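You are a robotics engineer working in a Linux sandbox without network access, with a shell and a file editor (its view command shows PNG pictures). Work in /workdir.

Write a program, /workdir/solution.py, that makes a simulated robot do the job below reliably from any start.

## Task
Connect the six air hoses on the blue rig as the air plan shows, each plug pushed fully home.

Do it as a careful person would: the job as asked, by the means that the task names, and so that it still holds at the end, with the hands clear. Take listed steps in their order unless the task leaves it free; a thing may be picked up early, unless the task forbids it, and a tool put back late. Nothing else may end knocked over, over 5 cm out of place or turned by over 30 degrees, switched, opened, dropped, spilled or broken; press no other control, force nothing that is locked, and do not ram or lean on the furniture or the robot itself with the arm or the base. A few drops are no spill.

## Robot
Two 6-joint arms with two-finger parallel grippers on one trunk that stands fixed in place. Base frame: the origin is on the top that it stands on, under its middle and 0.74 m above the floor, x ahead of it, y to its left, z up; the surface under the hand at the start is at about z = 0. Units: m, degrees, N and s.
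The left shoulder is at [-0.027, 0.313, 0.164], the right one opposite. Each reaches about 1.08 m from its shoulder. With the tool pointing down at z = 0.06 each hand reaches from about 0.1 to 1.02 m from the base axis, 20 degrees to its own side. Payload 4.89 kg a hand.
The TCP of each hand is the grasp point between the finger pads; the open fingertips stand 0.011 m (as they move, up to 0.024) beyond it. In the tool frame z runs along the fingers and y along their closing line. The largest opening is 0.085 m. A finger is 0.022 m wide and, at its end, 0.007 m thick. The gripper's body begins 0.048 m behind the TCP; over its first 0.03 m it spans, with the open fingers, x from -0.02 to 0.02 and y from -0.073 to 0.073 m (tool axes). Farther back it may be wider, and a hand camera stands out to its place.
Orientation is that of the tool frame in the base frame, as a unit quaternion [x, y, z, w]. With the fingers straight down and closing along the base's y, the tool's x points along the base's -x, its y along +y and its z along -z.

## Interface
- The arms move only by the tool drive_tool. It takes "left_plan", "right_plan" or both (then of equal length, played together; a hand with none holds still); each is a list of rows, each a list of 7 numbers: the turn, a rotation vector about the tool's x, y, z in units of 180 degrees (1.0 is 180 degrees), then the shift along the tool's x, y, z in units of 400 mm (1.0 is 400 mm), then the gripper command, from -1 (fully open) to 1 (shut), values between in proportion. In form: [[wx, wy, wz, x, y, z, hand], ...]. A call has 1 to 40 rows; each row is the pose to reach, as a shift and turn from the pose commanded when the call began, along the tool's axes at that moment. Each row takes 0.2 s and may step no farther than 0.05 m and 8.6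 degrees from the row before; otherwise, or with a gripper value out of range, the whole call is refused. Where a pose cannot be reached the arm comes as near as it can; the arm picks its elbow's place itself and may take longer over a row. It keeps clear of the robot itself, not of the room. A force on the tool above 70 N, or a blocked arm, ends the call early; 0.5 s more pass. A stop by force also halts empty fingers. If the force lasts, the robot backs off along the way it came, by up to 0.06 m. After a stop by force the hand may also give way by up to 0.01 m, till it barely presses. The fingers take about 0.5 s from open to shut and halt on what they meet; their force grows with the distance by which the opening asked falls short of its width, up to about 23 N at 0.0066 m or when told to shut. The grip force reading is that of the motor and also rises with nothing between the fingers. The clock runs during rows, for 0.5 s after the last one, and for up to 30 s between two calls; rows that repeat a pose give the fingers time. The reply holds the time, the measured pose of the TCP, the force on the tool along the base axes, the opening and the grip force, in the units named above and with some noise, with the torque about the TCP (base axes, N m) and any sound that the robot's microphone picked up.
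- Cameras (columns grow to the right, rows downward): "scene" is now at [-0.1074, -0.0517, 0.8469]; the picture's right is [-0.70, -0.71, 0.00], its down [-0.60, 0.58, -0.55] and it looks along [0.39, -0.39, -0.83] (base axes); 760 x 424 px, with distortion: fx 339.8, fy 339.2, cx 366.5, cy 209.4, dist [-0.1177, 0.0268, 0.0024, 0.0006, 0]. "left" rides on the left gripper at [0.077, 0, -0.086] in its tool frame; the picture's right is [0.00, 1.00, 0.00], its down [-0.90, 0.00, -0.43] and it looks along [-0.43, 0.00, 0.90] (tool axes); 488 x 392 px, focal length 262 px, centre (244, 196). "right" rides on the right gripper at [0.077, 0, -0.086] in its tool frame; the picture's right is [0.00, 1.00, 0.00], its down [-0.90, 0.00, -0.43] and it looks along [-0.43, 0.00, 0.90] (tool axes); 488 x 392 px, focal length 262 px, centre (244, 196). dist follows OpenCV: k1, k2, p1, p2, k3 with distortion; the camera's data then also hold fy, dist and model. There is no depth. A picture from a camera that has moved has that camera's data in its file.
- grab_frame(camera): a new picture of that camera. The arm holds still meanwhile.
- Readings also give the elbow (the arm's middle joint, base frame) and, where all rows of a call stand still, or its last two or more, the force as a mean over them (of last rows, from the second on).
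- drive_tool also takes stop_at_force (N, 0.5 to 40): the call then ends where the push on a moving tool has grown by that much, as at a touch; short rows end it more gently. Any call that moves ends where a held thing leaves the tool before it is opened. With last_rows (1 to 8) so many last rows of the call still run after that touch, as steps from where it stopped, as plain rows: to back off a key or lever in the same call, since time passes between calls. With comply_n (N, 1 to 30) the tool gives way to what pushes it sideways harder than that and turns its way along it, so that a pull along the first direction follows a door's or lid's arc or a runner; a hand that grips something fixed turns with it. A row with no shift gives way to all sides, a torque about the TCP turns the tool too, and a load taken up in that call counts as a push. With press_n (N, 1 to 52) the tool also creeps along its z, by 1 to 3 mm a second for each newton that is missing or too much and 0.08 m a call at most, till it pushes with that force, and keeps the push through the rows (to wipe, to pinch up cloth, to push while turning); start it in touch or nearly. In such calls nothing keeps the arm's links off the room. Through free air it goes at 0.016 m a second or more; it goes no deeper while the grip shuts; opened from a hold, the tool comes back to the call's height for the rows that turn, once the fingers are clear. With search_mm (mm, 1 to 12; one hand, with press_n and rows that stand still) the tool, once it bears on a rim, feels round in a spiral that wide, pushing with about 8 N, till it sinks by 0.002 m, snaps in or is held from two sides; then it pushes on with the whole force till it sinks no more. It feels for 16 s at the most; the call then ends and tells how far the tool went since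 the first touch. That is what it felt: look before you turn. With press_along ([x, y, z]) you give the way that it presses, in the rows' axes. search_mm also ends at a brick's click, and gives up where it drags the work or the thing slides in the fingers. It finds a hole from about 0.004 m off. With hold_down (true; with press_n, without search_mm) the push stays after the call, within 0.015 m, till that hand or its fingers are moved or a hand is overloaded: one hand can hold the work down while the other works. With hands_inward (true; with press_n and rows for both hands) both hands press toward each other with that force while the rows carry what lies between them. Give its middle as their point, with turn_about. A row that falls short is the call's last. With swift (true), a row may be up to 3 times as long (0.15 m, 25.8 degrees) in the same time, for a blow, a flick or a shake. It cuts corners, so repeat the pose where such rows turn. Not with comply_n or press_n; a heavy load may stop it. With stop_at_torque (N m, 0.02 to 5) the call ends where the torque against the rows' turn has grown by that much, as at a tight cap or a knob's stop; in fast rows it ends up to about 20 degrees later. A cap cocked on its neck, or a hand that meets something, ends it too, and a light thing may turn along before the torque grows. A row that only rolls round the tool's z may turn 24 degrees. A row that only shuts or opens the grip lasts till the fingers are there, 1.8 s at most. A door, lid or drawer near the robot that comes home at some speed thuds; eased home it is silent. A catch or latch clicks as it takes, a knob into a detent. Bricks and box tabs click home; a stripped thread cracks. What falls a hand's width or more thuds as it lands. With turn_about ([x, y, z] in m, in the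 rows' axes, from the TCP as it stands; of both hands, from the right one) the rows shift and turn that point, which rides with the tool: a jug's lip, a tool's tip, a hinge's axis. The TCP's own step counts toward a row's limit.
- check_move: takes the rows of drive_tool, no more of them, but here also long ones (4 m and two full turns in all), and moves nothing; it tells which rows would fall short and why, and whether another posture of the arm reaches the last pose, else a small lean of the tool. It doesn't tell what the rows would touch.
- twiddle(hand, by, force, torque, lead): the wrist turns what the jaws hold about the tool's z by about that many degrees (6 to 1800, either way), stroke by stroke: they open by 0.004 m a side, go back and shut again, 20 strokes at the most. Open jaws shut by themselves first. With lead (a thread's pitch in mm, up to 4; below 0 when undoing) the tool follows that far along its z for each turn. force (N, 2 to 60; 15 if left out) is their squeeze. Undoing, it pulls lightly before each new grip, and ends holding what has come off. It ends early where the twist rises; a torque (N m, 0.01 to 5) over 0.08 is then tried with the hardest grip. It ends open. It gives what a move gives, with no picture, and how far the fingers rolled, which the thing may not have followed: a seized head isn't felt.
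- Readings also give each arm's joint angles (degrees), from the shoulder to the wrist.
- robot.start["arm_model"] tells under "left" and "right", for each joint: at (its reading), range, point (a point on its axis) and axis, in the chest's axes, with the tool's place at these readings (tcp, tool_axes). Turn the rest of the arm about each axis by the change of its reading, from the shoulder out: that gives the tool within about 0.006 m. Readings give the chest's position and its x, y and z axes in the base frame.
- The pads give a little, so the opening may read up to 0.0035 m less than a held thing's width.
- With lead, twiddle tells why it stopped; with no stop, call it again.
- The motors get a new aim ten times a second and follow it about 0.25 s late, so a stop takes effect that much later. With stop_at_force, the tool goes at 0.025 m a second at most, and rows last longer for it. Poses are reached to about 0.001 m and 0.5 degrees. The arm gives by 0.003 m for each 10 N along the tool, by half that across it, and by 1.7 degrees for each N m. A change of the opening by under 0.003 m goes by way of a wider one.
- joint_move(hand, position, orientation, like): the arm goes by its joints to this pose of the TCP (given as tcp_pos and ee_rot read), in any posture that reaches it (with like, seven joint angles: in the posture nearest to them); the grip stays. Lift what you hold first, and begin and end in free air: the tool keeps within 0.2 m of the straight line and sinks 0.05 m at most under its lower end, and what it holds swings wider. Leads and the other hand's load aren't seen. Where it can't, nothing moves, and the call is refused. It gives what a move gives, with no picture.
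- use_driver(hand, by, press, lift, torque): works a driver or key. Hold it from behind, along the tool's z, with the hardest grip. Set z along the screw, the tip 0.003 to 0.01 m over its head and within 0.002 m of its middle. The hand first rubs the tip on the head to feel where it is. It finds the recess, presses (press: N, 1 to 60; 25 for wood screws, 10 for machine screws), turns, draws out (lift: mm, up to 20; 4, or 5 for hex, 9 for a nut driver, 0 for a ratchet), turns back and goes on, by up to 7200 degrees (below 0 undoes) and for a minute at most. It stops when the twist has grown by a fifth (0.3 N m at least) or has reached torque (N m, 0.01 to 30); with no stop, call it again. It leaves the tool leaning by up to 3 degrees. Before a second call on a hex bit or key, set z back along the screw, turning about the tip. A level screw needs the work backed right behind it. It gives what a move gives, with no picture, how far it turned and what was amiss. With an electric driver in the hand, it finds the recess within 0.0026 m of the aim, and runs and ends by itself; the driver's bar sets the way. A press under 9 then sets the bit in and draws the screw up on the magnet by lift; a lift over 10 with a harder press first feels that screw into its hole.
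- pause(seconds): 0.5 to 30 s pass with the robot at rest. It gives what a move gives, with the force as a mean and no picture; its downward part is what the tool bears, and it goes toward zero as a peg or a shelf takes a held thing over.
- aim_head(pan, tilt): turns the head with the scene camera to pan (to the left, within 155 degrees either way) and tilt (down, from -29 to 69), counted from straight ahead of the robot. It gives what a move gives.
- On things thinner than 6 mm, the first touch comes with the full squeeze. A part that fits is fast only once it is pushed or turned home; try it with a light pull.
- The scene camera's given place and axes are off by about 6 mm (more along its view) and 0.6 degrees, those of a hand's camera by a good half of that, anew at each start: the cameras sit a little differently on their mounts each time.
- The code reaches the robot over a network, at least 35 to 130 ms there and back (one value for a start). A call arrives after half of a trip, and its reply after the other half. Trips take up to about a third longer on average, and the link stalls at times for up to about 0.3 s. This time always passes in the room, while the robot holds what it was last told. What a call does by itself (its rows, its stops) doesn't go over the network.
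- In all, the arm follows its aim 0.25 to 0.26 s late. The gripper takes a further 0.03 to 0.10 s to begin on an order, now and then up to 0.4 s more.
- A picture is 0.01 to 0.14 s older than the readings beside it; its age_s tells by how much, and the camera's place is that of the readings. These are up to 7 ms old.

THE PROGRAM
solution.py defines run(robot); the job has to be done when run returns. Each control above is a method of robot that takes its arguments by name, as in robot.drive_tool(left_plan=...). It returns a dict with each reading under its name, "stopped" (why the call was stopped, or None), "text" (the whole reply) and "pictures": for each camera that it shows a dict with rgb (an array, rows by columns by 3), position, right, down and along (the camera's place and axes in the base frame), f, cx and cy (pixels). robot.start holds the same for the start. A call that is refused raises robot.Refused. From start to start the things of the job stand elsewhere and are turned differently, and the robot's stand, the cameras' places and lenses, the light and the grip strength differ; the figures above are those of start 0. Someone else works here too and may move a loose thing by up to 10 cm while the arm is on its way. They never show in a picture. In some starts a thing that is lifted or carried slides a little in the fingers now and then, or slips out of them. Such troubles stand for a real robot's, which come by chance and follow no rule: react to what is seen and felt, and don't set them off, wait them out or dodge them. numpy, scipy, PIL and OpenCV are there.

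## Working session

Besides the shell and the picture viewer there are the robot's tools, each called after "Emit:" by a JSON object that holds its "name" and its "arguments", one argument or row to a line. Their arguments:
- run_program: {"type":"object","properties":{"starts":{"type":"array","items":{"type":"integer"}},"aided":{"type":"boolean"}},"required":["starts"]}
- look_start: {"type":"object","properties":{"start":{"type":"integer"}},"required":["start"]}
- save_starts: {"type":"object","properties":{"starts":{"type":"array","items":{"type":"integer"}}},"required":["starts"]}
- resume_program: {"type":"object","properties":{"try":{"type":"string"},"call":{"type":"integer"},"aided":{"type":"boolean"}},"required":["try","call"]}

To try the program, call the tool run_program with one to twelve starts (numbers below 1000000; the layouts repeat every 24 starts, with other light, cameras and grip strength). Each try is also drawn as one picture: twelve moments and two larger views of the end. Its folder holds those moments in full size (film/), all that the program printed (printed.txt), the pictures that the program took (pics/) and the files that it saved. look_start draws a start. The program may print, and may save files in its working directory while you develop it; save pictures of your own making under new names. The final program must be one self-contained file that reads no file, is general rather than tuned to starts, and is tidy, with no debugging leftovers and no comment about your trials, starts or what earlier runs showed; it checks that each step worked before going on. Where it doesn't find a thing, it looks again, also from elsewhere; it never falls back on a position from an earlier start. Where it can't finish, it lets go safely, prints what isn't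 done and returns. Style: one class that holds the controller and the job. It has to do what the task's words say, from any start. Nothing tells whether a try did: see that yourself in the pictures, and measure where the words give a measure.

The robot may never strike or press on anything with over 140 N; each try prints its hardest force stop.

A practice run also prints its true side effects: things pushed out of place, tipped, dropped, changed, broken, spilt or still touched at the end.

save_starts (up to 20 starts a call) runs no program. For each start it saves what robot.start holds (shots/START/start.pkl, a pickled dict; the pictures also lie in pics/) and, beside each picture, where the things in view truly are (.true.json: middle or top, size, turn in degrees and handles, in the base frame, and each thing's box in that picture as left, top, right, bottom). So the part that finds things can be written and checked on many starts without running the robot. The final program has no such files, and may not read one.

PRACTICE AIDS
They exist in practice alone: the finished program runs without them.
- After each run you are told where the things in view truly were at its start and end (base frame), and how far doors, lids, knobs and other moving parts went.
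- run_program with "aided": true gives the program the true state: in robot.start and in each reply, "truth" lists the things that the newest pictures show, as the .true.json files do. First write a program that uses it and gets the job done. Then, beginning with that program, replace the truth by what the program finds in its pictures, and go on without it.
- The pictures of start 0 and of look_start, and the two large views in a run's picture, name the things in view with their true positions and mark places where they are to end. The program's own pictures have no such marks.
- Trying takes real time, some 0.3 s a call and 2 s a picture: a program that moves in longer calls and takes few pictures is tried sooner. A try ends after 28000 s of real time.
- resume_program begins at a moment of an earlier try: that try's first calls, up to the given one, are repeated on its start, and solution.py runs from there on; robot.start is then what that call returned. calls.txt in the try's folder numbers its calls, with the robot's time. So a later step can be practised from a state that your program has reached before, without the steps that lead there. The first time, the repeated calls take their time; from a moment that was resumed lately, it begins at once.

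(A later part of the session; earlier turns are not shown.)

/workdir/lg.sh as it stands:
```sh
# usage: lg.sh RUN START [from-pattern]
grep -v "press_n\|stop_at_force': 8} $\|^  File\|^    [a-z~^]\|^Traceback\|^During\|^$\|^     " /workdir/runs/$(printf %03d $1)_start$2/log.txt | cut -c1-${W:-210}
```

Emit:
{"name": "run_program", "arguments": {
  "starts": [2,21,14,6],
  "aided": true
}}

```text
start 2: the program ran to its end; ended at 829 s after 255 calls; force stops 1, the hardest at 70 N; side effects: none; picture: runs/027_start2/film.png
truly, at the start (base frame, m): blue air hose middle [0.263, -0.802, 0.004]; blue hose plug middle [0.171, -0.744, 0.007], turned -110.0 degrees; blue hose plug middle [0.155, -0.787, 0.007], turned -110.0 degrees; black air hose middle [0.293, -0.334, 0.009]; black hose plug middle [0.184, -0.338, 0.007], turned -76.0 degrees; black hose plug middle [0.195, -0.382, 0.007], turned -76.0 degrees; green air hose middle [0.364, -0.155, 0.004]; green hose plug middle [0.255, -0.14, 0.007], turned -86.0 degrees; green hose plug middle [0.259, -0.186, 0.007], turned -86.0 degrees; yellow air hose middle [0.325, -0.943, 0.004]; yellow hose plug middle [0.228, -0.893, 0.007], turned -105.0 degrees; yellow hose plug middle [0.216, -0.937, 0.007], turned -105.0 degrees; orange air hose middle [0.433, -0.761, 0.004]; orange hose plug middle [0.334, -0.753, 0.007], turned -84.0 degrees; orange hose plug middle [0.337, -0.796, 0.008], turned -85.0 degrees; red air hose middle [0.412, -0.328, 0.004]
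truly, at the end (base frame, m): blue air hose middle [0.434, -0.39, 0.144]; blue hose plug middle [0.423, -0.45, 0.071], turned 163.0 degrees; blue hose plug middle [0.407, -0.402, 0.03], turned 145.0 degrees; black air hose middle [0.293, -0.334, 0.009]; black hose plug middle [0.184, -0.338, 0.007], turned -76.0 degrees; black hose plug middle [0.195, -0.382, 0.007], turned -76.0 degrees; green air hose middle [0.37, -0.516, 0.16]; green hose plug middle [0.342, -0.49, 0.055], turned 130.0 degrees; green hose plug middle [0.423, -0.538, 0.071], turned 133.0 degrees; yellow air hose middle [0.343, -0.62, 0.154]; yellow hose plug middle [0.423, -0.582, 0.071], turned -40.0 degrees; yellow hose plug middle [0.266, -0.651, 0.045], turned -61.0 degrees; orange air hose middle [0.369, -0.621, 0.152]; orange hose plug middle [0.423, -0.626, 0.071], turned -61.0 degrees; orange hose plug middle [0.342, -0.624, 0.056], turned -67.0 degrees; red air hose middle [0.412, -0.328, 0.004]
the free green plug was not where it was expected; trying again
the free green plug was not where it was expected; trying again
the free green plug was not where it was expected; trying again
the blue plug did not go in; trying again

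start 21: the program ran to its end; ended at 636 s after 216 calls; force stops 0; side effects: ar red hose is still touched; picture: runs/027_start21/film.png
truly, at the start (base frame, m): blue air hose middle [0.235, -0.605, 0.005]; blue hose plug middle [0.128, -0.57, 0.007], turned -82.0 degrees; blue hose plug middle [0.135, -0.616, 0.007], turned -82.0 degrees; black air hose middle [0.444, -0.159, 0.006]; black hose plug middle [0.356, -0.131, 0.007], turned -112.0 degrees; black hose plug middle [0.339, -0.173, 0.007], turned -112.0 degrees; green air hose middle [0.453, 0.127, 0.004]; green hose plug middle [0.354, 0.08, 0.007], turned -53.0 degrees; green hose plug middle [0.382, 0.043, 0.007], turned -53.0 degrees; yellow air hose middle [0.281, -0.67, 0.004]; yellow hose plug middle [0.173, -0.686, 0.007], turned -69.0 degrees; yellow hose plug middle [0.189, -0.729, 0.007], turned -69.0 degrees; orange air hose middle [0.384, -0.537, 0.004]; orange hose plug middle [0.274, -0.542, 0.007], turned -73.0 degrees; orange hose plug middle [0.287, -0.584, 0.007], turned -75.0 degrees; red air hose middle [0.25, -0.064, 0.004]
truly, at the end (base frame, m): blue air hose middle [0.235, -0.605, 0.005]; blue hose plug middle [0.128, -0.57, 0.007], turned -82.0 degrees; black air hose middle [0.444, -0.159, 0.006]; black hose plug middle [0.356, -0.131, 0.007], turned -112.0 degrees; black hose plug middle [0.339, -0.173, 0.007], turned -112.0 degrees; green air hose middle [0.453, 0.127, 0.004]; green hose plug middle [0.354, 0.08, 0.007], turned -53.0 degrees; green hose plug middle [0.382, 0.043, 0.007], turned -53.0 degrees; yellow air hose middle [0.281, -0.67, 0.004]; yellow hose plug middle [0.173, -0.686, 0.007], turned -69.0 degrees; yellow hose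 plug middle [0.189, -0.729, 0.007], turned -69.0 degrees; orange air hose middle [0.365, -0.436, 0.024]; orange hose plug middle [0.32, -0.517, 0.01], turned -156.0 degrees; orange hose plug middle [0.334, -0.533, 0.007], turned 125.0 degrees; red air hose middle [0.255, -0.388, 0.149]; red hose plug middle [0.265, -0.397, 0.045], turned 156.0 degrees
the orange hose was missed; trying again
the orange hose was missed; trying again
the red plug did not go in; trying again
the free red plug was not where it was expected; trying again

start 14: the program ran to its end; ended at 979 s after 292 calls; force stops 0; side effects: none; picture: runs/027_start14/film.png
truly, at the start (base frame, m): blue air hose middle [0.325, -0.753, 0.004]; blue hose plug middle [0.217, -0.731, 0.007], turned -89.0 degrees; blue hose plug middle [0.218, -0.777, 0.007], turned -89.0 degrees; black air hose middle [0.228, -0.31, 0.026]; black hose plug middle [0.18, -0.299, 0.007], turned -126.0 degrees; black hose plug middle [0.154, -0.338, 0.007], turned -125.0 degrees; green air hose middle [0.431, -0.018, 0.004]; green hose plug middle [0.322, -0.03, 0.007], turned -72.0 degrees; green hose plug middle [0.337, -0.073, 0.007], turned -72.0 degrees; yellow air hose middle [0.432, -0.892, 0.004]; yellow hose plug middle [0.354, -0.814, 0.007], turned -123.0 degrees; yellow hose plug middle [0.329, -0.852, 0.007], turned -123.0 degrees; orange air hose middle [0.225, -0.587, 0.007]; red air hose middle [0.447, -0.183, 0.004]; red hose plug middle [0.36, -0.145, 0.007], turned -121.0 degrees; red hose plug middle [0.336, -0.184, 0.007], turned -121.0 degrees
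truly, at the end (base frame, m): blue air hose middle [0.238, -0.415, 0.138]; blue hose plug middle [0.265, -0.415, 0.045], turned 162.0 degrees; blue hose plug middle [0.292, -0.429, 0.042], turned 164.0 degrees; black air hose middle [0.229, -0.31, 0.026]; black hose plug middle [0.18, -0.299, 0.007], turned -126.0 degrees; black hose plug middle [0.154, -0.338, 0.007], turned -125.0 degrees; green air hose middle [0.374, -0.381, 0.151]; green hose plug middle [0.423, -0.438, 0.071], turned -161.0 degrees; green hose plug middle [0.342, -0.39, 0.055], turned -138.0 degrees; yellow air hose middle [0.363, -0.524, 0.13]; yellow hose plug middle [0.423, -0.482, 0.071], turned -81.0 degrees; yellow hose plug middle [0.265, -0.551, 0.045], turned 9.0 degrees; orange air hose middle [0.406, -0.519, 0.159]; orange hose plug middle [0.342, -0.524, 0.055], turned -46.0 degrees; orange hose plug middle [0.423, -0.526, 0.071], turned -48.0 degrees; red air hose middle [0.328, -0.529, 0.153]
the yellow hose was lost on the way; trying again
the green plug did not go in; trying again
the free green plug was not where it was expected; trying again
the free blue plug was not where it was expected; trying again

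start 6: the program ran to its end; ended at 521 s after 174 calls; force stops 0; side effects: none; picture: runs/027_start6/film.png
truly, at the start (base frame, m): blue air hose middle [0.297, -0.632, 0.009]; blue hose plug middle [0.189, -0.635, 0.007], turned -76.0 degrees; blue hose plug middle [0.2, -0.68, 0.007], turned -77.0 degrees; black air hose middle [0.233, -0.184, 0.004]; black hose plug middle [0.138, -0.231, 0.007], turned -59.0 degrees; black hose plug middle [0.162, -0.27, 0.007], turned -59.0 degrees; green air hose middle [0.485, -0.03, 0.005]; green hose plug middle [0.403, 0.041, 0.007], turned -119.0 degrees; green hose plug middle [0.385, 0.012, 0.007], turned -124.0 degrees; yellow air hose middle [0.475, -0.716, 0.004]; yellow hose plug middle [0.371, -0.751, 0.007], turned -59.0 degrees; yellow hose plug middle [0.394, -0.79, 0.007], turned -59.0 degrees; orange air hose middle [0.421, -0.624, 0.004]; orange hose plug middle [0.337, -0.553, 0.007], turned -118.0 degrees; orange hose plug middle [0.315, -0.593, 0.007], turned -118.0 degrees; red air hose middle [0.264, -0.021, 0.004]
truly, at the end (base frame, m): blue air hose middle [0.297, -0.632, 0.009]; blue hose plug middle [0.189, -0.635, 0.007], turned -76.0 degrees; blue hose plug middle [0.2, -0.68, 0.007], turned -77.0 degrees; black air hose middle [0.233, -0.184, 0.004]; black hose plug middle [0.138, -0.231, 0.007], turned -59.0 degrees; black hose plug middle [0.162, -0.27, 0.007], turned -59.0 degrees; green air hose middle [0.485, -0.03, 0.005]; green hose plug middle [0.403, 0.041, 0.007], turned -119.0 degrees; green hose plug middle [0.385, 0.012, 0.007], turned -124.0 degrees; yellow air hose middle [0.311, -0.396, 0.104]; yellow hose plug middle [0.423, -0.382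, 0.071], turned 13.0 degrees; yellow hose plug middle [0.265, -0.451, 0.045], turned 36.0 degrees; orange air hose middle [0.421, -0.624, 0.004]; orange hose plug middle [0.337, -0.553, 0.007], turned -118.0 degrees; orange hose plug middle [0.315, -0.593, 0.007], turned -118.0 degrees; red air hose middle [0.387, -0.428, 0.15]
the yellow hose is no longer there; trying again
the red hose is no longer there; trying again
the red plug did not go in; trying again
the free red plug was not where it was expected; trying again
```

```bash
cd /workdir; cat tmp/top.txt | sed -n 3,16p; sh lg.sh 27 2 | tail -n +9
```

```text
%Cpu(s): 17.1 us,  2.4 sy,  0.0 ni, 80.5 id,  0.0 wa,  0.0 hi,  0.0 si,  0.0 st 
MiB Mem :   3987.3 total,   2661.0 free,   1110.5 used,    436.4 buff/cache     
MiB Swap:      0.0 total,      0.0 free,      0.0 used.   2876.8 avail Mem 

  PID USER      PR  NI    VIRT    RES    SHR S  %CPU  %MEM     TIME+ COMMAND
 5187 agent     20   0  674872 254800  63840 R  24.2   6.2   0:55.20 python3.13
 5179 agent     20   0   18948  15264   8720 S   4.8   0.4   0:01.24 python3.13
    1 root      10 -10   72744  17236   9816 S   0.0   0.4   1:06.47 process_a+
    2 root      20   0       0      0      0 S   0.0   0.0   0:00.00 kthreadd
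    3 root      20   0       0      0      0 S   0.0   0.0   0:00.00 pool_work+
    4 root       0 -20       0      0      0 I   0.0   0.0   0:00.00 kworker/R+
    5 root       0 -20       0      0      0 I   0.0   0.0   0:00.00 kworker/R+
    6 root       0 -20       0      0      0 I   0.0   0.0   0:00.00 kworker/R+
    7 root       0 -20       0      0      0 I   0.0   0.0   0:00.00 kworker/R+
== orange #44 t 107 real 135
  choose #44 orange r BLOW az200 lean20 f-1 c0.90 st100 from274 (5 s)
  find_plugs #48 orange: [ 0.336  -0.7969  0.007 ] [-1.   -0.07  0.  ] 0.98 | [ 0.3335 -0.7539  0.007 ] [-1.  -0.1 -0. ] 0.97 (1 s)
  sight_lying #48 under [] truth [[0.334, -0.753, 0.007, -84.0, 90], [0.337, -0.796, 0.008, -85.0, 92]] (8 s)
  choose #48 orange r BLOW az200 lean20 f-1 c0.88 st100 from274 (1 s)
  take #53 at [ 0.0207  0.     -0.0221] gap 0.014 (1 s)
  stand_second #58 [ 0.0029  0.0521 -0.    ] side 1 truth [[-0.001, 0.044, -0.016, -74.0, 7], [0.001, 0.014, 0.036, -72.0, 3]] (2 s)
BLOCK stopped in row 1 (right hand): the force on the tool passed its limit at 70 N (the readings are from after the stop); the commanded pose is now the measured one | q [-108.2    7.8  147.1   89.    41.3   1
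  push_home #60 None ['the right tool went since the first touch: [0.0014, 0.0013, -0.032]'] (0 s)
== orange #62 t 190 real 201
  find_plugs #65 orange: [ 0.3385 -0.5859  0.04  ] [ 0.2   0.01 -0.98] 0.58 | [ 0.3643 -0.5681  0.0146] [ 0.17 -0.   -0.98] 0.58 (2 s)
  sight_loose #65 truth [[0.337, -0.586, 0.039, -69.0, 9], [0.342, -0.624, 0.056, -67.0, 1]] (3 s)
  choose #65 orange r 5 az70 lean48 f+1 c0.47 from62 (1 s)
  take #70 at [ 0.0158 -0.     -0.0304] gap 0.0143 (1 s)
  push_home #73 None ['the right tool went since the first touch: [0.0003, 0.0028, -0.0304]'] (0 s)
== yellow #75 t 219 real 227
  choose #75 yellow r GATE SHUT az210 lean48 f+1 c0.31 st110 from74 (6 s)
  find_plugs #79 yellow: [ 0.2138 -0.9377  0.007 ] [-0.96  0.27  0.  ] 0.99 | [ 0.2261 -0.8933  0.007 ] [-0.96  0.27  0.  ] 0.99 (2 s)
  sight_lying #79 under [] truth [[0.228, -0.893, 0.007, -105.0, 90], [0.216, -0.937, 0.007, -105.0, 90]] (11 s)
  choose #79 yellow r GATE SHUT az210 lean48 f+1 c0.27 st110 from74 (2 s)
  take #84 at [ 0.0174 -0.     -0.0303] gap 0.0139 (0 s)
  stand_second #90 [-0.0056  0.0342 -0.    ] side 1 truth [[-0.017, 0.034, 0.03, -61.0, 7], [0.003, -0.01, 0.051, -61.0, 1]] (2 s)
  push_home #92 None ['the right tool went since the first touch: [-0.0007, 0.0003, -0.0301]'] (0 s)
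== yellow #94 t 278 real 284
  find_plugs #97 yellow: [ 0.2476 -0.6172  0.0738] [ 0.04 -0.13 -0.99] 0.87 (1 s)
  sight_loose #97 truth [[0.248, -0.617, 0.075, -61.0, 10], [0.265, -0.651, 0.045, -60.0, 1]] (3 s)
  choose #97 yellow r 4 az70 lean48 f+1 c0.23 from47 (1 s)
  take #102 at [ 0.0156 -0.     -0.0287] gap 0.0139 (1 s)
  push_home #105 None ['the right tool went since the first touch: [-0.0003, 0.0001, -0.0126]'] (0 s)
== green #107 t 314 real 314
  choose #107 green r KNOCK az40 lean48 f+1 c0.93 st130 from183 (7 s)
  find_plugs #111 green: [ 0.2571 -0.1863  0.007 ] [-1.   -0.07  0.  ] 0.99 | [ 0.2538 -0.1404  0.007 ] [-1.   -0.07  0.  ] 0.96 (1 s)
  sight_lying #111 under [] truth [[0.255, -0.14, 0.007, -86.0, 90], [0.259, -0.186, 0.007, -86.0, 90]] (10 s)
  choose #111 green r KNOCK az40 lean48 f+1 c0.48 st130 from274 (2 s)
  take #116 at [ 0.02  -0.    -0.028] gap 0.0141 (0 s)
  stand_second #121 [-0.0379  0.044  -0.    ] side -1 truth [[-0.003, 0.025, 0.037, 130.0, 1], [-0.036, 0.053, -0.002, 132.0, 13]] (2 s)
  push_home #123 None ['the right tool went since the first touch: [0.0005, 0.0013, -0.0146]'] (0 s)
== green #125 t 372 real 369
  find_plugs #128 green: [ 0.3119 -0.459   0.0382] [ 0.06 -0.14 -0.99] 0.64 | [ 0.3134 -0.4307  0.0531] [ 0.   -0.55 -0.84] 0.46 | [ 0.2878 -0.4709  0.0267] [ 0.19 -0.07 -0.98] 0.34 (2 s)
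  find_plugs #130 green: [ 0.3121 -0.4587  0.0384] [ 0.07 -0.13 -0.99] 0.47 (3 s)
  find_plugs #132 green: [ 0.3115 -0.4586  0.0384] [ 0.05 -0.12 -0.99] 0.40 (2 s)
  find_plugs #138 green: [ 0.3112 -0.4585  0.0385] [ 0.04 -0.12 -0.99] 0.39 (7 s)
  find_plugs #138 green: [ 0.3103 -0.458   0.0394] [ 0.02 -0.11 -0.99] 0.36 (5 s)
  find_plugs #138 green:  (1 s)
 ! sight_loose failed: the free green plug was not where it was expected
 !!  the free green plug was not where it was expected
PRINT the free green plug was not where it was expected; trying again
== green #138 t 410 real 415
  find_plugs #141 green: [ 0.3159 -0.4535  0.0376] [ 0.4   0.43 -0.81] 0.34 (2 s)
  find_plugs #144 green: [ 0.3127 -0.4584  0.0387] [ 0.07 -0.13 -0.99] 0.42 | [ 0.3058 -0.4755  0.0304] [ 0.66  0.56 -0.5 ] 0.31 (2 s)
  find_plugs #150 green: [ 0.3119 -0.4588  0.0385] [ 0.05 -0.12 -0.99] 0.39 (6 s)
  find_plugs #150 green: [ 0.3093 -0.4582  0.0389] [-0.02 -0.1  -0.99] 0.32 (4 s)
  find_plugs #150 green:  (1 s)
 ! sight_loose failed: the free green plug was not where it was expected
 !!  the free green plug was not where it was expected
PRINT the free green plug was not where it was expected; trying again
== green #150 t 460 real 460
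  find_plugs #153 green: [ 0.3089 -0.4614  0.0383] [-0.04 -0.2  -0.98] 0.68 | [ 0.3    -0.4692  0.03  ] [ 0.38  0.11 -0.92] 0.46 (1 s)
  find_plugs #156 green: [ 0.3099 -0.4607  0.0387] [-0.03 -0.2  -0.98] 0.52 | [ 0.2822 -0.4822  0.021 ] [ 0.37  0.16 -0.91] 0.32 (2 s)
  find_plugs #158 green: [ 0.313  -0.4583  0.0386] [ 0.1  -0.1  -0.99] 0.40 | [ 0.2876 -0.4789  0.0241] [ 0.38  0.11 -0.92] 0.35 (2 s)
  find_plugs #164 green:  (6 s)
  find_plugs #164 green:  (4 s)
  find_plugs #164 green:  (1 s)
 ! sight_loose failed: the free green plug was not where it was expected
 !!  the free green plug was not where it was expected
PRINT the free green plug was not where it was expected; trying again
== green #164 t 508 real 503
  find_plugs #167 green: [ 0.3542 -0.4218  0.0235] [ 0.23  0.08 -0.97] 0.51 | [ 0.335  -0.4386  0.0314] [ 0.2   0.02 -0.98] 0.50 (2 s)
  find_plugs #170 green: [ 0.3111 -0.458   0.0387] [ 0.01 -0.12 -0.99] 0.48 (2 s)
  sight_loose #170 truth [[0.342, -0.49, 0.055, 130.0, 0], [0.312, -0.458, 0.039, 131.0, 8]] (8 s)
  choose #170 green r 3 az70 lean48 f+1 c0.59 from67 (1 s)
  take #175 at [ 0.0166  0.     -0.0295] gap 0.0135 (0 s)
  push_home #178 None ['the right tool went since the first touch: [0.0, 0.0011, -0.0131]'] (0 s)
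== blue #180 t 565 real 541
  choose #180 blue r 1 az120 lean55 f+1 c0.88 st-140 from70 (7 s)
  find_plugs #184 blue: [ 0.1533 -0.7871  0.007 ] [-0.93  0.36 -0.  ] 0.99 | [ 0.1693 -0.744   0.007 ] [-0.93  0.36 -0.  ] 0.98 (1 s)
  sight_lying #184 under [] truth [[0.171, -0.744, 0.007, -110.0, 90], [0.155, -0.787, 0.007, -110.0, 90]] (11 s)
  choose #184 blue r 1 az120 lean55 f+1 c0.82 st-140 from69 (3 s)
  take #189 at [ 0.0157 -0.     -0.0315] gap 0.0141 (0 s)
  stand_second #198 [-0.017  -0.0144 -0.    ] side -1 truth [[0.011, 0.006, 0.046, -148.0, 1], [-0.006, -0.004, 0.023, -145.0, 18]] (2 s)
   #199 right rows 4 t 623 F [2.8, 1.6, 1.9] gap 0.0141  
   #204 right rows 15 t 664 F [-0.5, 1.5, 4.9] gap 0.0139 {'stop_at_force': 18} ['stopped in row 13 (right hand): the force on the tool change']
   #208 right rows 7 t 678 F [0.1, 1.3, 4.6] gap 0.0139 {'stop_at_force': 18} ['stopped in row 5 (right hand): the force on the tool changed']
   #212 right rows 5 t 702 F [-0.8, 1.6, 1.7] gap 0.0139 {'stop_at_force': 18} ['stopped in row 5 (right hand): the force on the tool changed']
   #216 right rows 5 t 728 F [-1.7, 1.5, 1.3] gap 0.0139 {'stop_at_force': 18} ['stopped in row 5 (right hand): the force on the tool changed']
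 ! push_home failed: the blue plug did not go in
   #219 right rows 28 t 746 F [-1.1, -0.3, 3.1] gap 0.0139  
   #220 right rows 9 t 747 F [-0.6, 0.4, 4.7] gap 0.0139 {'stop_at_force': 4} ['stopped in row 4 (right hand): the force on the tool changed']
 !!  the blue plug did not go in
PRINT the blue plug did not go in; trying again
== blue #222 t 750 real 706
  choose #222 blue r LIFT DOWN az250 lean62 f+1 c0.96 st150 from69 (2 s)
  find_plugs #226 blue: [ 0.1725 -0.7254  0.0155] [-0.68  0.7   0.22] 0.97 | [ 0.1494 -0.7674  0.007 ] [-0.87  0.49  0.  ] 0.97 (1 s)
  sight_lying #226 under [] truth [[0.173, -0.726, 0.017, -131.0, 106], [0.151, -0.768, 0.007, -118.0, 90]] (5 s)
  choose #226 blue r 1 az70 lean48 f+1 c0.63 st170 from5 (4 s)
  take #231 at [ 0.0195  0.     -0.0295] gap 0.0144 (0 s)
  stand_second #240 [ 0.0039 -0.0216 -0.    ] side -1 truth [[-0.017, -0.004, 0.036, 163.0, 2], [0.01, -0.031, 0.031, -172.0, 20]] (2 s)
  push_home #242 None ['the right tool went since the first touch: [-0.0003, 0.0005, -0.02]'] (0 s)
== blue #244 t 807 real 762
  find_plugs #247 blue:  (2 s)
  find_plugs #249 blue:  (3 s)
  find_plugs #255 blue:  (4 s)
  find_plugs #255 blue:  (4 s)
  find_plugs #255 blue:  (0 s)
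 ! sight_loose failed: the free blue plug was not where it was expected
 !!  the free blue plug was not where it was expected
<run_path>.Failed: the free blue plug was not where it was expected
KeyboardInterrupt
done 794 s {'BLOW': 'orange', '5': 'orange', 'GATE SHUT': 'yellow', '4': 'yellow', 'KNOCK': 'green', '3': 'green', '1': 'blue'}
```

```bash
cd /workdir; W=190 sh lg.sh 27 21 | tail -n +9 | grep -v "^PRINT\|^ ! "; W=190 sh lg.sh 27 6 | tail -n +9| grep -v "^PRINT\|^ ! "
```

```text
== orange #39 t 80 real 122
  choose #39 orange r MOVE w14 to [0.222 0.185 0.009] az-159 lean25 f+1 c0.55 from286 (23 s)
  find_plugs #43 orange: [ 0.2728 -0.5424  0.007 ] [-0.96 -0.28 -0.  ] 0.98 | [ 0.2855 -0.584   0.007 ] [-0.96 -0.26 -0.  ] 0.97 (1 s)
  sight_lying #43 under [] truth [[0.274, -0.542, 0.007, -73.0, 90], [0.287, -0.584, 0.007, -75.0, 90]] (25 s)
  choose #43 orange r MOVE w6 to [0.247 0.135 0.005] az-167 lean0 f+1 c0.72 from279 (8 s)
  take #48 at [ 0.0221 -0.     -0.0138] gap 0.0056 (0 s)
== orange #52 t 154 real 207
  choose #52 orange r 5 az220 lean62 f+1 c0.19 st120 from290 (2 s)
  find_plugs #56 orange: [0.162  0.1277 0.007 ] [-0.88 -0.48 -0.  ] 0.82 | [0.1667 0.1117 0.007 ] [-0.96 -0.28  0.  ] 0.81 (2 s)
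  sight_lying #56 under [] truth [[0.163, 0.128, 0.007, -61.0, 90], [0.168, 0.112, 0.007, -73.0, 90]] (5 s)
  choose #56 orange r MOVE w6 to [0.312 0.209 0.005] az-174 lean0 f+1 c1.53 from279 (6 s)
  take #61 at [ 0.0209  0.     -0.0151] gap 0.0056 (0 s)
   #62 right rows 29 t 183 F [-2.8, -3.8, 16.2] gap 0.0056  
== orange #64 t 187 real 238
  choose #64 orange r 5 az230 lean48 f+1 c0.23 st130 from290 (3 s)
  find_plugs #68 orange: [0.2303 0.2062 0.007 ] [-1.   -0.04 -0.  ] 0.99 | [0.2367 0.2406 0.0093] [-0.87  0.48  0.09] 0.97 (2 s)
  sight_lying #68 under [] truth [[0.238, 0.24, 0.01, 61.0, 97], [0.232, 0.206, 0.007, 92.0, 89]] (7 s)
  choose #68 orange r 5 az120 lean48 f+1 c1.10 st-140 from332 (3 s)
   #72 right rows 9 t 206 F [0.9, -0.5, 4.6] gap 0.0256 {'stop_at_force': 8} ['stopped in row 5 (right hand): the force on the tool changed']
 !!  the orange hose was missed
== orange #75 t 209 real 266
  choose #75 orange r 5 az230 lean48 f+1 c0.53 st130 from272 (2 s)
  find_plugs #79 orange: [0.2261 0.2072 0.007 ] [-1.   -0.06 -0.  ] 0.99 | [0.2328 0.2435 0.0092] [-0.87  0.48  0.09] 0.99 (2 s)
  sight_lying #79 under [] truth [[0.234, 0.243, 0.01, 61.0, 97], [0.227, 0.207, 0.007, 94.0, 89]] (6 s)
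  choose #79 orange r 5 az230 lean48 f+1 c0.67 st130 from273 (2 s)
   #83 right rows 9 t 228 F [0.2, -1.0, 2.4] gap 0.0257 {'stop_at_force': 8} ['stopped in row 7 (right hand): the force on the tool changed']
 !!  the orange hose was missed
== orange #86 t 232 real 286
  choose #86 orange r 5 az230 lean48 f+1 c1.52 st130 from273 (9 s)
  find_plugs #90 orange: [0.2261 0.2143 0.007 ] [-1.   -0.01 -0.07] 0.98 | [0.233  0.2473 0.0092] [-0.85  0.52  0.09] 0.94 | [0.2786 0.2143 0.0032] [ 0.79 -0.61 -0.08] 0.33 (1 s)
  sight_lying #90 under [] truth [[0.234, 0.246, 0.01, 58.0, 97], [0.227, 0.214, 0.007, 91.0, 88]] (11 s)
  choose #90 orange r MOVE w6 to [0.433 0.302 0.005] az53 lean25 f-1 c2.55 from88 (4 s)
  take #95 at [ 0.0243  0.     -0.0245] gap 0.0053 (0 s)
== orange #98 t 270 real 321
  choose #98 orange l BLOW az30 lean55 f+1 c0.71 st-70 from310 (2 s)
  find_plugs #104 orange: [0.3303 0.165  0.007 ] [-0.65 -0.76  0.  ] 0.86 | [0.3163 0.1764 0.0082] [-0.49 -0.87  0.06] 0.84 (1 s)
  sight_lying #104 under [] truth [[0.33, 0.166, 0.008, 140.0, 93], [0.315, 0.178, 0.007, 150.0, 91]] (7 s)
  choose #104 orange l 5 az110 lean48 f+1 c3.33 st-140 from60 (7 s)
   #108 left rows 8 t 308 F [-0.1, 0.3, 0.8] gap 0.0261 {'stop_at_force': 8} ['stopped in row 7 (left hand): the force on the tool changed ']
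  take #110 at [ 0.0209  0.     -0.0299] gap 0.0141 (0 s)
  stand_second #117 [-0.0175 -0.0139 -0.    ] side -1 truth [[-0.028, -0.011, 0.031, 18.0, 8], [0.006, -0.0, 0.034, 18.0, 2]] (3 s)
  push_home #119 None ['the left tool went since the first touch: [-0.0003, 0.0019, -0.0201]'] (0 s)
== orange #121 t 340 real 382
  find_plugs #127 orange: [ 0.3908 -0.4364  0.0996] [ 0.25  0.03 -0.97] 0.98 (1 s)
  sight_loose #127 truth [[0.391, -0.436, 0.1, 19.0, 16], [0.423, -0.426, 0.071, 17.0, 0]] (6 s)
  choose #127 orange r BLOW az280 lean40 f-1 c0.04 from277 (1 s)
  take #132 at [ 0.016   0.     -0.0256] gap 0.014 (1 s)
  push_home #135 None ['the right tool went since the first touch: [0.0005, -0.0007, -0.0288]'] (0 s)
== yellow #137 t 395 real 422
  choose #137 yellow r 4 az70 lean48 f+1 c0.71 st170 from292 (6 s)
  find_plugs #141 yellow: [ 0.1884 -0.7295  0.007 ] [-0.94 -0.35 -0.  ] 0.98 | [ 0.1723 -0.6866  0.007 ] [-0.94 -0.35 -0.  ] 0.96 (2 s)
  sight_lying #141 under ['blue'] truth [[0.173, -0.686, 0.007, -69.0, 90], [0.189, -0.729, 0.007, -69.0, 90]] (9 s)
== red #141 t 410 real 439
  choose #141 red r GATE OPEN az60 lean48 f+1 c0.74 st160 from298 (8 s)
  find_plugs #145 red: [ 0.1653 -0.1358  0.007 ] [-0.88 -0.48  0.  ] 0.99 | [ 0.1432 -0.0956  0.007 ] [-0.88 -0.48  0.  ] 0.99 (1 s)
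  sight_lying #145 under [] truth [[0.145, -0.095, 0.007, -61.0, 90], [0.167, -0.136, 0.007, -61.0, 90]] (12 s)
  choose #145 red r GATE OPEN az60 lean48 f+1 c0.71 st160 from299 (1 s)
  take #150 at [ 0.0196  0.     -0.0291] gap 0.014 (0 s)
  stand_second #157 [-0.0545  0.0198 -0.    ] side -1 truth [] (2 s)
  push_home #159 None ['the right tool went since the first touch: [-0.0006, 0.0008, -0.0142]'] (0 s)
== red #161 t 477 real 503
  find_plugs #164 red: [ 0.2193 -0.3783  0.0309] [ 0.08 -0.04 -1.  ] 0.88 | [ 0.2265 -0.4036  0.0201] [ 0.05  0.1  -0.99] 0.66 (2 s)
  sight_loose #164 truth [] (3 s)
  choose #164 red r 6 az90 lean40 f-1 c1.33 from90 (1 s)
   #168 right rows 8 t 490 F [-0.27, 3.04, 3.07] gap 0.0262 {'stop_at_force': 8} ['stopped in row 8 (right hand): the force on the tool changed']
  take #170 at [ 0.0222  0.     -0.0296] gap 0.0138 (0 s)
   #172 right rows 7 t 497 F [-2.7, 0.1, 2.1] gap 0.0138  
   #174 right rows 12 t 507 F [-1.8, 0.0, 2.6] gap 0.0138 {'stop_at_force': 18} ['stopped in row 6 (right hand): the force on the tool changed']
   #178 right rows 15 t 517 F [2.3, -3.3, 3.7] gap 0.0138 {'stop_at_force': 18} ['stopped in row 8 (right hand): the force on the tool changed']
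   #185 right rows 15 t 546 F [-0.4, 1.1, 9.2] gap 0.0139 {'stop_at_force': 18} ['stopped in row 7 (right hand): the force on the tool changed']
   #189 right rows 5 t 558 F [-0.5, -0.9, 6.2] gap 0.0138 {'stop_at_force': 18} ['stopped in row 5 (right hand): the force on the tool changed']
   #192 right rows 8 t 567 F [-0.3, -0.2, -0.2] gap 0.0138 {'stop_at_force': 4} 
 !!  the red plug did not go in
== red #194 t 569 real 611
  find_plugs #197 red: [ 0.2259 -0.3726  0.0298] [-0.23 -0.26 -0.94] 0.57 | [ 0.1786 -0.4145  0.0052] [-0.16 -0.41 -0.9 ] 0.33 | [ 0.2063 -0.3919  0.0182] [-0.11 -0.4  -0.91] 0.32 (1 s)
   #198 right rows 31 t 583 F [42.4, 25.5, -2.7] gap 0.0274  
  find_plugs #199 red: [ 0.226  -0.3725  0.0301] [-0.23 -0.26 -0.94] 0.36 (3 s)
   #200 right rows 13 t 590 F [0.3, 0.3, 0.6] gap 0.0853  ['pop, pop']
   #204 right rows 15 t 597 F [0.2, 0.1, -1.0] gap 0.0853  ['thud']
  find_plugs #205 red: [ 0.2256 -0.4448  0.029 ] [-0.14  0.01 -0.99] 0.35 (8 s)
  find_plugs #205 red:  (4 s)
  find_plugs #205 red:  (1 s)
 !!  the free red plug was not where it was expected
== red #205 t 597 real 657
  find_plugs #208 red: [ 0.2631 -0.4204  0.0562] [-0.06 -0.82 -0.57] 0.40 (2 s)
  find_plugs #210 red:  (2 s)
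  find_plugs #216 red:  (8 s)
  find_plugs #216 red:  (4 s)
  find_plugs #216 red:  (2 s)
 !!  the free red plug was not where it was expected
<run_path>.Failed: the free red plug was not where it was expected
KeyboardInterrupt
done 698 s {'5': 'orange', 'BLOW': 'orange', 'GATE OPEN': 'red'}
== orange #39 t 82 real 116
  choose #39 orange r MOVE w14 to [0.15  0.117 0.009] az200 lean25 f+1 c0.48 from62 (23 s)
  find_plugs #43 orange: [ 0.3372 -0.5526  0.007 ] [-0.88  0.48 -0.  ] 0.99 | [ 0.3153 -0.5938  0.007 ] [-0.89  0.46 -0.  ] 0.58 (2 s)
  sight_lying #43 under ['blue'] truth [[0.337, -0.553, 0.007, -118.0, 90], [0.315, -0.593, 0.007, -118.0, 90]] (26 s)
== yellow #43 t 120 real 176
  choose #43 yellow r GATE SHUT az300 lean10 f-1 c1.16 st-160 from301 (7 s)
  find_plugs #47 yellow: [ 0.3944 -0.7912  0.007 ] [-0.86 -0.51 -0.  ] 0.99 | [ 0.3709 -0.7519  0.007 ] [-0.86 -0.51 -0.  ] 0.98 (2 s)
  sight_lying #47 under [] truth [[0.371, -0.751, 0.007, -59.0, 90], [0.394, -0.79, 0.007, -59.0, 90]] (11 s)
  choose #47 yellow r GATE SHUT az300 lean10 f-1 c1.13 st-160 from301 (2 s)
  take #52 at [ 0.0196  0.     -0.0185] gap 0.0139 (0 s)
  stand_second #56 [-0.0545 -0.0198 -0.    ] side 1 truth [[-0.067, -0.025, -0.008, 26.0, 13], [-0.022, -0.009, 0.036, 28.0, 1]] (2 s)
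  push_home #58 None ['the right tool went since the first touch: [-0.0003, -0.0008, -0.0297]'] (0 s)
== yellow #60 t 174 real 227
  find_plugs #63 yellow: [ 0.2225 -0.4659  0.0302] [ 0.01  0.17 -0.99] 0.90 | [ 0.2362 -0.42    0.0112] [ 0.09  0.56 -0.82] 0.56 | [ 0.2322 -0.4329  0.0154] [ 0.11  0.6  -0.79] 0.43 (2 s)
  sight_loose #63 truth [[0.221, -0.467, 0.03, 25.0, 11], [0.265, -0.451, 0.045, 27.0, 1]] (3 s)
  choose #63 yellow r 4 az60 lean55 f+1 c2.42 from10 (0 s)
 !!  the yellow hose is no longer there
== yellow #67 t 191 real 247
  find_plugs #70 yellow: [ 0.2204 -0.4634  0.031 ] [ 0.06  0.11 -0.99] 0.81 (2 s)
  sight_loose #70 truth [[0.22, -0.464, 0.031, 25.0, 7], [0.265, -0.451, 0.045, 27.0, 1]] (3 s)
  choose #70 yellow r MOVE w6 to [ 0.252 -0.434  0.072] az320 lean40 f-1 c0.78 from317 (7 s)
  take #75 at [ 0.0172 -0.     -0.0599] gap 0.0052 (1 s)
   #76 right rows 8 t 217 F [-1.4, -0.4, 2.3] gap 0.0052  
== yellow #78 t 220 real 278
  find_plugs #81 yellow: [ 0.2247 -0.466   0.0393] [ 0.06  0.06 -1.  ] 0.83 (1 s)
  sight_loose #81 truth [[0.225, -0.466, 0.039, 23.0, 5], [0.265, -0.451, 0.045, 27.0, 1]] (3 s)
  choose #81 yellow r 4 az290 lean40 f-1 c0.41 from297 (1 s)
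  take #86 at [ 0.0181  0.     -0.0297] gap 0.0141 (1 s)
  push_home #89 None ['the right tool went since the first touch: [-0.0004, 0.0011, -0.031]'] (0 s)
== red #91 t 250 real 304
  choose #91 red r 6 az220 lean48 f+1 c0.61 st120 from302 (7 s)
  find_plugs #95 red: [ 0.187 -0.1    0.007] [-0.84 -0.55  0.  ] 0.99 | [ 0.1617 -0.0617  0.007 ] [-0.84 -0.55  0.  ] 0.99 (1 s)
  sight_lying #95 under [] truth [[0.162, -0.061, 0.007, -57.0, 90], [0.187, -0.099, 0.007, -57.0, 90]] (10 s)
  choose #95 red r 6 az220 lean48 f+1 c0.58 st120 from303 (3 s)
  take #100 at [ 0.0202  0.     -0.0281] gap 0.0139 (0 s)
  stand_second #105 [-0.0105  0.0244 -0.    ] side 1 truth [[-0.018, 0.026, 0.031, -51.0, 10], [0.002, -0.014, 0.054, -48.0, 3]] (2 s)
  push_home #107 None ['the right tool went since the first touch: [-0.001, -0.0008, -0.0303]'] (0 s)
== red #109 t 305 real 352
  find_plugs #112 red: [ 0.4032 -0.4409  0.0996] [ 0.2  -0.15 -0.97] 0.92 (2 s)
  sight_loose #112 truth [[0.402, -0.442, 0.1, -51.0, 17], [0.423, -0.47, 0.071, -47.0, 1]] (3 s)
  choose #112 red r GATE OPEN az70 lean48 f+1 c0.71 from68 (2 s)
 !!  the red hose is no longer there
== red #116 t 328 real 371
  find_plugs #119 red: [ 0.3915 -0.463   0.1069] [-0.18 -0.8  -0.57] 0.70 | [ 0.4007 -0.4478  0.1006] [-0.14 -0.78 -0.6 ] 0.66 (3 s)
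  find_plugs #121 red: [ 0.4032 -0.4414  0.0991] [ 0.19 -0.18 -0.96] 0.70 (2 s)
  sight_loose #121 truth [[0.402, -0.442, 0.1, -51.0, 17]] (8 s)
  choose #121 red r GATE OPEN az50 lean55 f+1 c2.09 from62 (1 s)
   #124 right rows 2 t 354 F [0.5, 1.5, 3.6] gap 0.0256  
   #126 right rows 2 t 358 F [0.47, 2.18, 2.85] gap 0.0141  
  take #126 at [ 0.015   0.     -0.0305] gap 0.0141 (1 s)
   #127 right rows 8 t 360 F [6.9, -0.9, -0.2] gap 0.0141  
   #128 right rows 7 t 362 F [9.0, 0.3, 2.7] gap 0.0141  
   #130 right rows 15 t 372 F [2.0, 0.6, 0.4] gap 0.0141 {'stop_at_force': 18} ['stopped in row 4 (right hand): the force on the tool changed']
   #131 right rows 5 t 374 F [3.1, 1.1, 0.3] gap 0.0141  
   #132 right rows 6 t 376 F [3.8, -0.3, 1.0] gap 0.0141  
   #134 right rows 15 t 383 F [2.5, -1.2, 3.2] gap 0.0141 {'stop_at_force': 18} ['stopped in row 5 (right hand): the force on the tool changed']
   #135 right rows 5 t 384 F [3.0, -0.3, 0.4] gap 0.0141  
   #136 right rows 5 t 386 F [8.5, 0.9, 1.0] gap 0.0141  
   #139 right rows 3 t 401 F [2.2, -1.3, 1.4] gap 0.0136  
   #141 right rows 15 t 424 F [7.0, 3.6, 26.4] gap 0.0139 {'stop_at_force': 18} 
   #142 right rows 5 t 425 F [4.1, -1.5, 1.4] gap 0.0139  
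   #143 right rows 7 t 427 F [8.7, 2.1, 1.6] gap 0.0139  
   #145 right rows 8 t 438 F [4.8, 0.1, 6.1] gap 0.0139 {'stop_at_force': 18} ['stopped in row 5 (right hand): the force on the tool changed']
   #148 right rows 3 t 443 F [0.2, -0.6, -0.5] gap 0.0139 {'stop_at_force': 4} 
 !!  the red plug did not go in
== red #150 t 446 real 517
  find_plugs #153 red:  (2 s)
  find_plugs #155 red: [ 0.4262 -0.447   0.0889] [-0.09 -0.23 -0.97] 0.30 (3 s)
  find_plugs #161 red: [ 0.3848 -0.4454  0.0339] [ 0.03 -0.52 -0.85] 0.50 (6 s)
  find_plugs #161 red: [ 0.3852 -0.4454  0.0339] [ 0.03 -0.53 -0.85] 0.46 (4 s)
  find_plugs #161 red:  (1 s)
 !!  the free red plug was not where it was expected
== red #161 t 473 real 554
  find_plugs #164 red: [ 0.3848 -0.4452  0.0339] [ 0.03 -0.51 -0.86] 0.79 | [ 0.3772 -0.4561  0.0473] [ 0.27 -0.05 -0.96] 0.68 (2 s)
  find_plugs #166 red: [ 0.3852 -0.4445  0.0334] [ 0.05 -0.48 -0.88] 0.60 | [ 0.3732 -0.4615  0.0526] [ 0.28  0.04 -0.96] 0.38 (2 s)
  find_plugs #168 red: [ 0.3845 -0.4461  0.0344] [ 0.02 -0.54 -0.84] 0.49 (2 s)
  find_plugs #174 red: [ 0.3848 -0.4458  0.0342] [ 0.03 -0.53 -0.85] 0.47 (7 s)
  find_plugs #174 red: [ 0.3857 -0.4454  0.0336] [ 0.06 -0.54 -0.84] 0.37 (4 s)
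  find_plugs #174 red:  (0 s)
 !!  the free red plug was not where it was expected
<run_path>.Failed: the free red plug was not where it was expected
KeyboardInterrupt
done 600 s {'GATE SHUT': 'yellow', '4': 'yellow', '6': 'red'}
```

```bash
cd /workdir; W=190 sh lg.sh 27 14 | tail -n +9 | grep -v "^PRINT\|^ ! "; grep BLOCK runs/027*/log.txt
```

```text
== orange #39 t 95 real 125
  choose #39 orange r 5 az220 lean48 f+1 c0.17 st120 from67 (5 s)
  find_plugs #43 orange: [ 0.1289 -0.5492  0.007 ] [-0.93  0.38 -0.  ] 0.99 | [ 0.1461 -0.5065  0.007 ] [-0.92  0.39 -0.  ] 0.99 (2 s)
  sight_lying #43 under [] truth [[0.146, -0.507, 0.007, -112.0, 90], [0.129, -0.55, 0.007, -112.0, 90]] (9 s)
  choose #43 orange r 5 az220 lean48 f+1 c0.20 st120 from68 (1 s)
  take #48 at [ 0.0189 -0.     -0.0292] gap 0.014 (0 s)
  stand_second #52 [-0.     0.022 -0.   ] side 1 truth [[-0.008, 0.027, 0.03, -50.0, 18], [0.001, 0.017, 0.036, -51.0, 1]] (2 s)
  push_home #54 None ['the right tool went since the first touch: [-0.0007, -0.0011, -0.0137]'] (0 s)
== orange #56 t 170 real 191
  find_plugs #59 orange: [ 0.4089 -0.4985  0.0973] [ 0.4  -0.25 -0.88] 0.94 (2 s)
  sight_loose #59 truth [[0.408, -0.499, 0.097, -54.0, 30], [0.423, -0.526, 0.071, -50.0, 0]] (3 s)
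  choose #59 orange r BLOW az240 lean30 f-1 c0.11 from238 (1 s)
  take #64 at [ 0.0187 -0.     -0.026 ] gap 0.0136 (1 s)
  push_home #67 None ['the right tool went since the first touch: [-0.0007, 0.0008, -0.0302]'] (0 s)
== yellow #69 t 202 real 218
  choose #69 yellow r MOVE w14 to [0.151 0.051 0.009] az200 lean25 f+1 c0.75 from56 (21 s)
  find_plugs #73 yellow: [ 0.3537 -0.8131  0.007 ] [-0.84  0.55 -0.  ] 0.99 | [ 0.3288 -0.8515  0.007 ] [-0.83  0.55 -0.  ] 0.98 (2 s)
  sight_lying #73 under [] truth [[0.354, -0.814, 0.007, -123.0, 90], [0.329, -0.852, 0.007, -123.0, 90]] (24 s)
  choose #73 yellow r GATE SHUT az280 lean10 f-1 c1.49 st180 from56 (2 s)
  take #78 at [ 0.0187  0.     -0.0182] gap 0.0139 (1 s)
  stand_second #83 [-0.0542  0.0001 -0.    ] side 1 truth [[-0.068, -0.0, -0.007, 8.0, 13], [-0.02, -0.002, 0.037, 10.0, 2]] (2 s)
  push_home #85 None ['the right tool went since the first touch: [-0.0001, -0.0017, -0.0134]'] (0 s)
== yellow #87 t 281 real 298
  find_plugs #90 yellow: [ 0.2344 -0.5342  0.0159] [-0.29 -0.54 -0.79] 0.61 | [ 0.2328 -0.5828  0.0549] [ 0.09  0.14 -0.99] 0.60 | [ 0.2195 -0.552   0.0298] [ 0.09  0.1  -0.99] 0.53 (1 s)
  find_plugs #92 yellow: [ 0.2197 -0.5521  0.0302] [ 0.09  0.12 -0.99] 0.56 (2 s)
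  sight_loose #92 truth [[0.219, -0.552, 0.031, 8.0, 7], [0.265, -0.551, 0.045, 9.0, 1]] (5 s)
  choose #92 yellow r 4 az270 lean40 f-1 c1.73 from247 (1 s)
   #96 right rows 8 t 311 F [-2.48, -3.82, 6.08] gap 0.0258 {'stop_at_force': 8} ['stopped in row 8 (right hand): the force on the tool changed']
  take #98 at [ 0.023  -0.     -0.0292] gap 0.0137 (3 s)
   #100 right rows 7 t 319 F [-1.0, 0.3, 2.4] gap 0.0137  
   #102 right rows 12 t 329 F [-0.2, 1.1, 2.6] gap 0.0137 {'stop_at_force': 18} ['stopped in row 5 (right hand): the force on the tool changed']
   #106 right rows 14 t 340 F [0.7, 1.8, 5.5] gap 0.0137 {'stop_at_force': 18} ['stopped in row 6 (right hand): the force on the tool changed']
 !!  the yellow hose was lost on the way
== yellow #113 t 353 real 367
  find_plugs #116 yellow: [ 0.2207 -0.5619  0.0305] [-0.12  0.25 -0.96] 0.71 | [ 0.2021 -0.5332  0.0121] [-0.04  0.   -1.  ] 0.42 (2 s)
  sight_loose #116 truth [[0.222, -0.563, 0.03, 1.0, 15], [0.265, -0.551, 0.045, 9.0, 0]] (3 s)
  choose #116 yellow r 4 az130 lean62 f+1 c1.68 from205 (5 s)
  take #121 at [ 0.0125  0.     -0.0293] gap 0.014 (1 s)
  push_home #124 None ['the right tool went since the first touch: [-0.0005, 0.0006, -0.0286]'] (0 s)
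== red #126 t 392 real 405
  choose #126 red r 6 az280 lean30 f-1 c1.39 st-170 from60 (7 s)
  find_plugs #130 red: [ 0.359  -0.1443  0.007 ] [-0.86  0.52  0.  ] 0.99 | [ 0.3352 -0.1834  0.007 ] [-0.86  0.52  0.  ] 0.99 (2 s)
  sight_lying #130 under [] truth [[0.36, -0.145, 0.007, -121.0, 90]] (10 s)
  choose #130 red r 6 az280 lean30 f-1 c1.38 st-170 from59 (2 s)
  take #135 at [ 0.0214 -0.     -0.0255] gap 0.014 (0 s)
  stand_second #140 [-0.058  0.    -0.   ] side 1 truth [] (2 s)
  push_home #142 None ['the right tool went since the first touch: [-0.0001, -0.0005, -0.0137]'] (0 s)
== red #144 t 458 real 468
  find_plugs #147 red: [ 0.3774 -0.5095  0.0628] [ 0.01  0.34 -0.94] 0.66 | [ 0.3588 -0.5459  0.0677] [-0.45 -0.67 -0.59] 0.37 (1 s)
  find_plugs #150 red: [ 0.3774 -0.5128  0.0614] [ 0.01  0.21 -0.98] 0.77 | [ 0.3938 -0.4851  0.0561] [-0.24 -0.34 -0.91] 0.36 (2 s)
  sight_loose #150 truth [] (5 s)
  choose #150 red r GATE OPEN az60 lean48 f+1 c1.21 from102 (0 s)
  take #155 at [ 0.0202 -0.     -0.0303] gap 0.014 (1 s)
  push_home #158 None ['the right tool went since the first touch: [0.0002, 0.0018, -0.0309]'] (0 s)
== green #160 t 504 real 506
  choose #160 green l 3 az90 lean48 f+1 c0.44 st-170 from288 (11 s)
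  find_plugs #165 green: [ 0.3356 -0.074   0.007 ] [-0.95 -0.31  0.  ] 0.98 | [ 0.3211 -0.0305  0.007 ] [-0.95 -0.32  0.  ] 0.97 (1 s)
  sight_lying #165 under [] truth [[0.322, -0.03, 0.007, -72.0, 90], [0.337, -0.073, 0.007, -72.0, 90]] (14 s)
  choose #165 green l 3 az90 lean48 f+1 c0.30 st-170 from289 (2 s)
  take #170 at [ 0.02   -0.     -0.0305] gap 0.0142 (0 s)
  stand_second #175 [-0.0584 -0.0214 -0.    ] side -1 truth [[-0.032, -0.009, 0.039, 179.0, 7], [-0.077, -0.03, -0.006, -175.0, 13]] (2 s)
   #178 left rows 10 t 570 F [-2.9, 5.9, 14.2] gap 0.0142 {'stop_at_force': 18} 
   #179 left rows 7 t 572 F [0.8, 4.0, -5.4] gap 0.0142  
   #185 left rows 13 t 614 F [-1.7, -3.6, 11.0] gap 0.0135 {'stop_at_force': 18} 
   #189 left rows 6 t 639 F [1.5, -7.7, 19.0] gap 0.0135 {'stop_at_force': 18} 
   #193 left rows 6 t 650 F [-3.3, 1.0, 14.4] gap 0.0135 {'stop_at_force': 18} 
   #197 left rows 9 t 666 F [-0.2, 0.4, 3.4] gap 0.0137 {'stop_at_force': 4} ['stopped in row 4 (left hand): the force on the tool changed ']
 !!  the green plug did not go in
== green #199 t 668 real 678
  choose #199 green l KNOCK az20 lean62 f+1 c1.25 st-80 from288 (2 s)
  find_plugs #203 green: [ 0.3146 -0.0738  0.007 ] [-0.92 -0.39  0.  ] 0.98 | [ 0.2944 -0.0212  0.0182] [-0.97 -0.08  0.25] 0.95 (1 s)
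  sight_lying #203 under [] truth [[0.296, -0.021, 0.02, -81.0, 107], [0.316, -0.073, 0.007, -67.0, 90]] (5 s)
  choose #203 green l 3 az90 lean48 f+1 c0.33 st-170 from72 (1 s)
  take #208 at [ 0.0198  0.     -0.0322] gap 0.0137 (1 s)
  stand_second #214 [ 0.0063 -0.0185 -0.    ] side -1 truth [[-0.031, 0.003, 0.039, -161.0, 2], [0.004, -0.005, 0.033, -138.0, 18]] (2 s)
  push_home #216 None ['the left tool went since the first touch: [-0.0016, 0.0014, -0.0294]'] (0 s)
== green #218 t 718 real 724
  find_plugs #223 green:  (2 s)
  find_plugs #225 green:  (2 s)
  find_plugs #231 green: [ 0.4623 -0.4432  0.068 ] [ 0.27 -0.21 -0.94] 0.32 (6 s)
  find_plugs #231 green: [ 0.4619 -0.4432  0.0691] [ 0.28 -0.22 -0.93] 0.38 (4 s)
  find_plugs #231 green:  (1 s)
 !!  the free green plug was not where it was expected
== green #231 t 760 real 765
  find_plugs #234 green:  (1 s)
  find_plugs #236 green: [ 0.463  -0.4451  0.0672] [ 0.3  -0.24 -0.92] 0.56 | [ 0.4664 -0.4485  0.0818] [ 0.18 -0.16 -0.97] 0.32 (2 s)
  find_plugs #239 green: [ 0.4628 -0.4446  0.0665] [ 0.29 -0.23 -0.93] 0.66 (2 s)
  sight_loose #239 truth [[0.423, -0.438, 0.071, -161.0, 0], [0.463, -0.445, 0.067, -134.0, 23]] (8 s)
  choose #239 green r KNOCK az90 lean55 f+1 c0.45 from80 (1 s)
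   #243 right rows 8 t 812 F [1.25, 0.76, 3.22] gap 0.026 {'stop_at_force': 8} ['stopped in row 8 (right hand): the force on the tool changed']
  take #245 at [ 0.0142  0.     -0.0334] gap 0.0137 (0 s)
  push_home #248 None ['the right tool went since the first touch: [0.0, 0.0016, -0.019]'] (0 s)
== blue #250 t 832 real 824
  choose #250 blue r LIFT DOWN az70 lean48 f+1 c0.66 st170 from271 (6 s)
  find_plugs #254 blue: [ 0.2169 -0.7315  0.007 ] [-1.   -0.01  0.  ] 0.99 | [ 0.2177 -0.7773  0.007 ] [-1.   -0.01  0.  ] 0.99 (1 s)
  sight_lying #254 under [] truth [[0.217, -0.731, 0.007, -89.0, 90], [0.218, -0.777, 0.007, -89.0, 90]] (10 s)
  choose #254 blue r LIFT DOWN az70 lean48 f+1 c0.64 st170 from271 (2 s)
  take #259 at [ 0.0172 -0.     -0.0295] gap 0.0139 (0 s)
  stand_second #264 [-0.0532  0.0094 -0.    ] side -1 truth [[-0.02, 0.005, 0.036, 161.0, 3], [0.009, -0.011, 0.035, 158.0, 34]] (1 s)
  push_home #266 None ['the right tool went since the first touch: [-0.0003, 0.0015, -0.0296]'] (0 s)
== blue #268 t 890 real 886
  find_plugs #271 blue:  (2 s)
  find_plugs #274 blue:  (3 s)
  find_plugs #280 blue: [ 0.297  -0.4167  0.0446] [ 0.71  0.41 -0.57] 0.34 (6 s)
  find_plugs #280 blue:  (5 s)
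  find_plugs #280 blue:  (1 s)
 !!  the free blue plug was not where it was expected
== blue #280 t 928 real 936
  find_plugs #284 blue: [ 0.2988 -0.4262  0.0437] [ 0.83 -0.   -0.56] 0.47 | [ 0.3076 -0.4188  0.0554] [ 0.96  0.16 -0.25] 0.47 | [ 0.3146 -0.413   0.065 ] [ 0.97  0.19 -0.16] 0.46 (1 s)
  find_plugs #286 blue: [ 0.2958 -0.4271  0.0415] [ 0.69 -0.08 -0.72] 0.43 (2 s)
  find_plugs #292 blue: [ 0.2995 -0.4249  0.0443] [ 0.82  0.03 -0.57] 0.43 (6 s)
  find_plugs #292 blue: [ 0.3006 -0.4259  0.0443] [ 0.85  0.   -0.53] 0.41 (5 s)
  find_plugs #292 blue:  (0 s)
 !!  the free blue plug was not where it was expected
<run_path>.Failed: the free blue plug was not where it was expected
KeyboardInterrupt
done 988 s {'5': 'orange', 'BLOW': 'orange', 'GATE SHUT': 'yellow', '4': 'yellow', '6': 'red', 'GATE OPEN': 'red', '3': 'green', 'KNOCK': 'green', 'LIFT DOWN': 'blue'}
runs/027_start2/log.txt:BLOCK stopped in row 1 (right hand): the force on the tool passed its limit at 70 N (the readings are from after the stop); the commanded pose is now the measured one | q [-108.2    7.8  147.1   89.    41.3   18.4] tcp [ 0.3228 -0.6314  0.0736] aim [ 0.3226 -0.6317  0.1119] margins [0.033 0.003 0.274 0.511 0.313 0.086 0.147 0.047 0.17  5.021 0.945] other [  0. -10.  60.  50.  90.   0.]
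```

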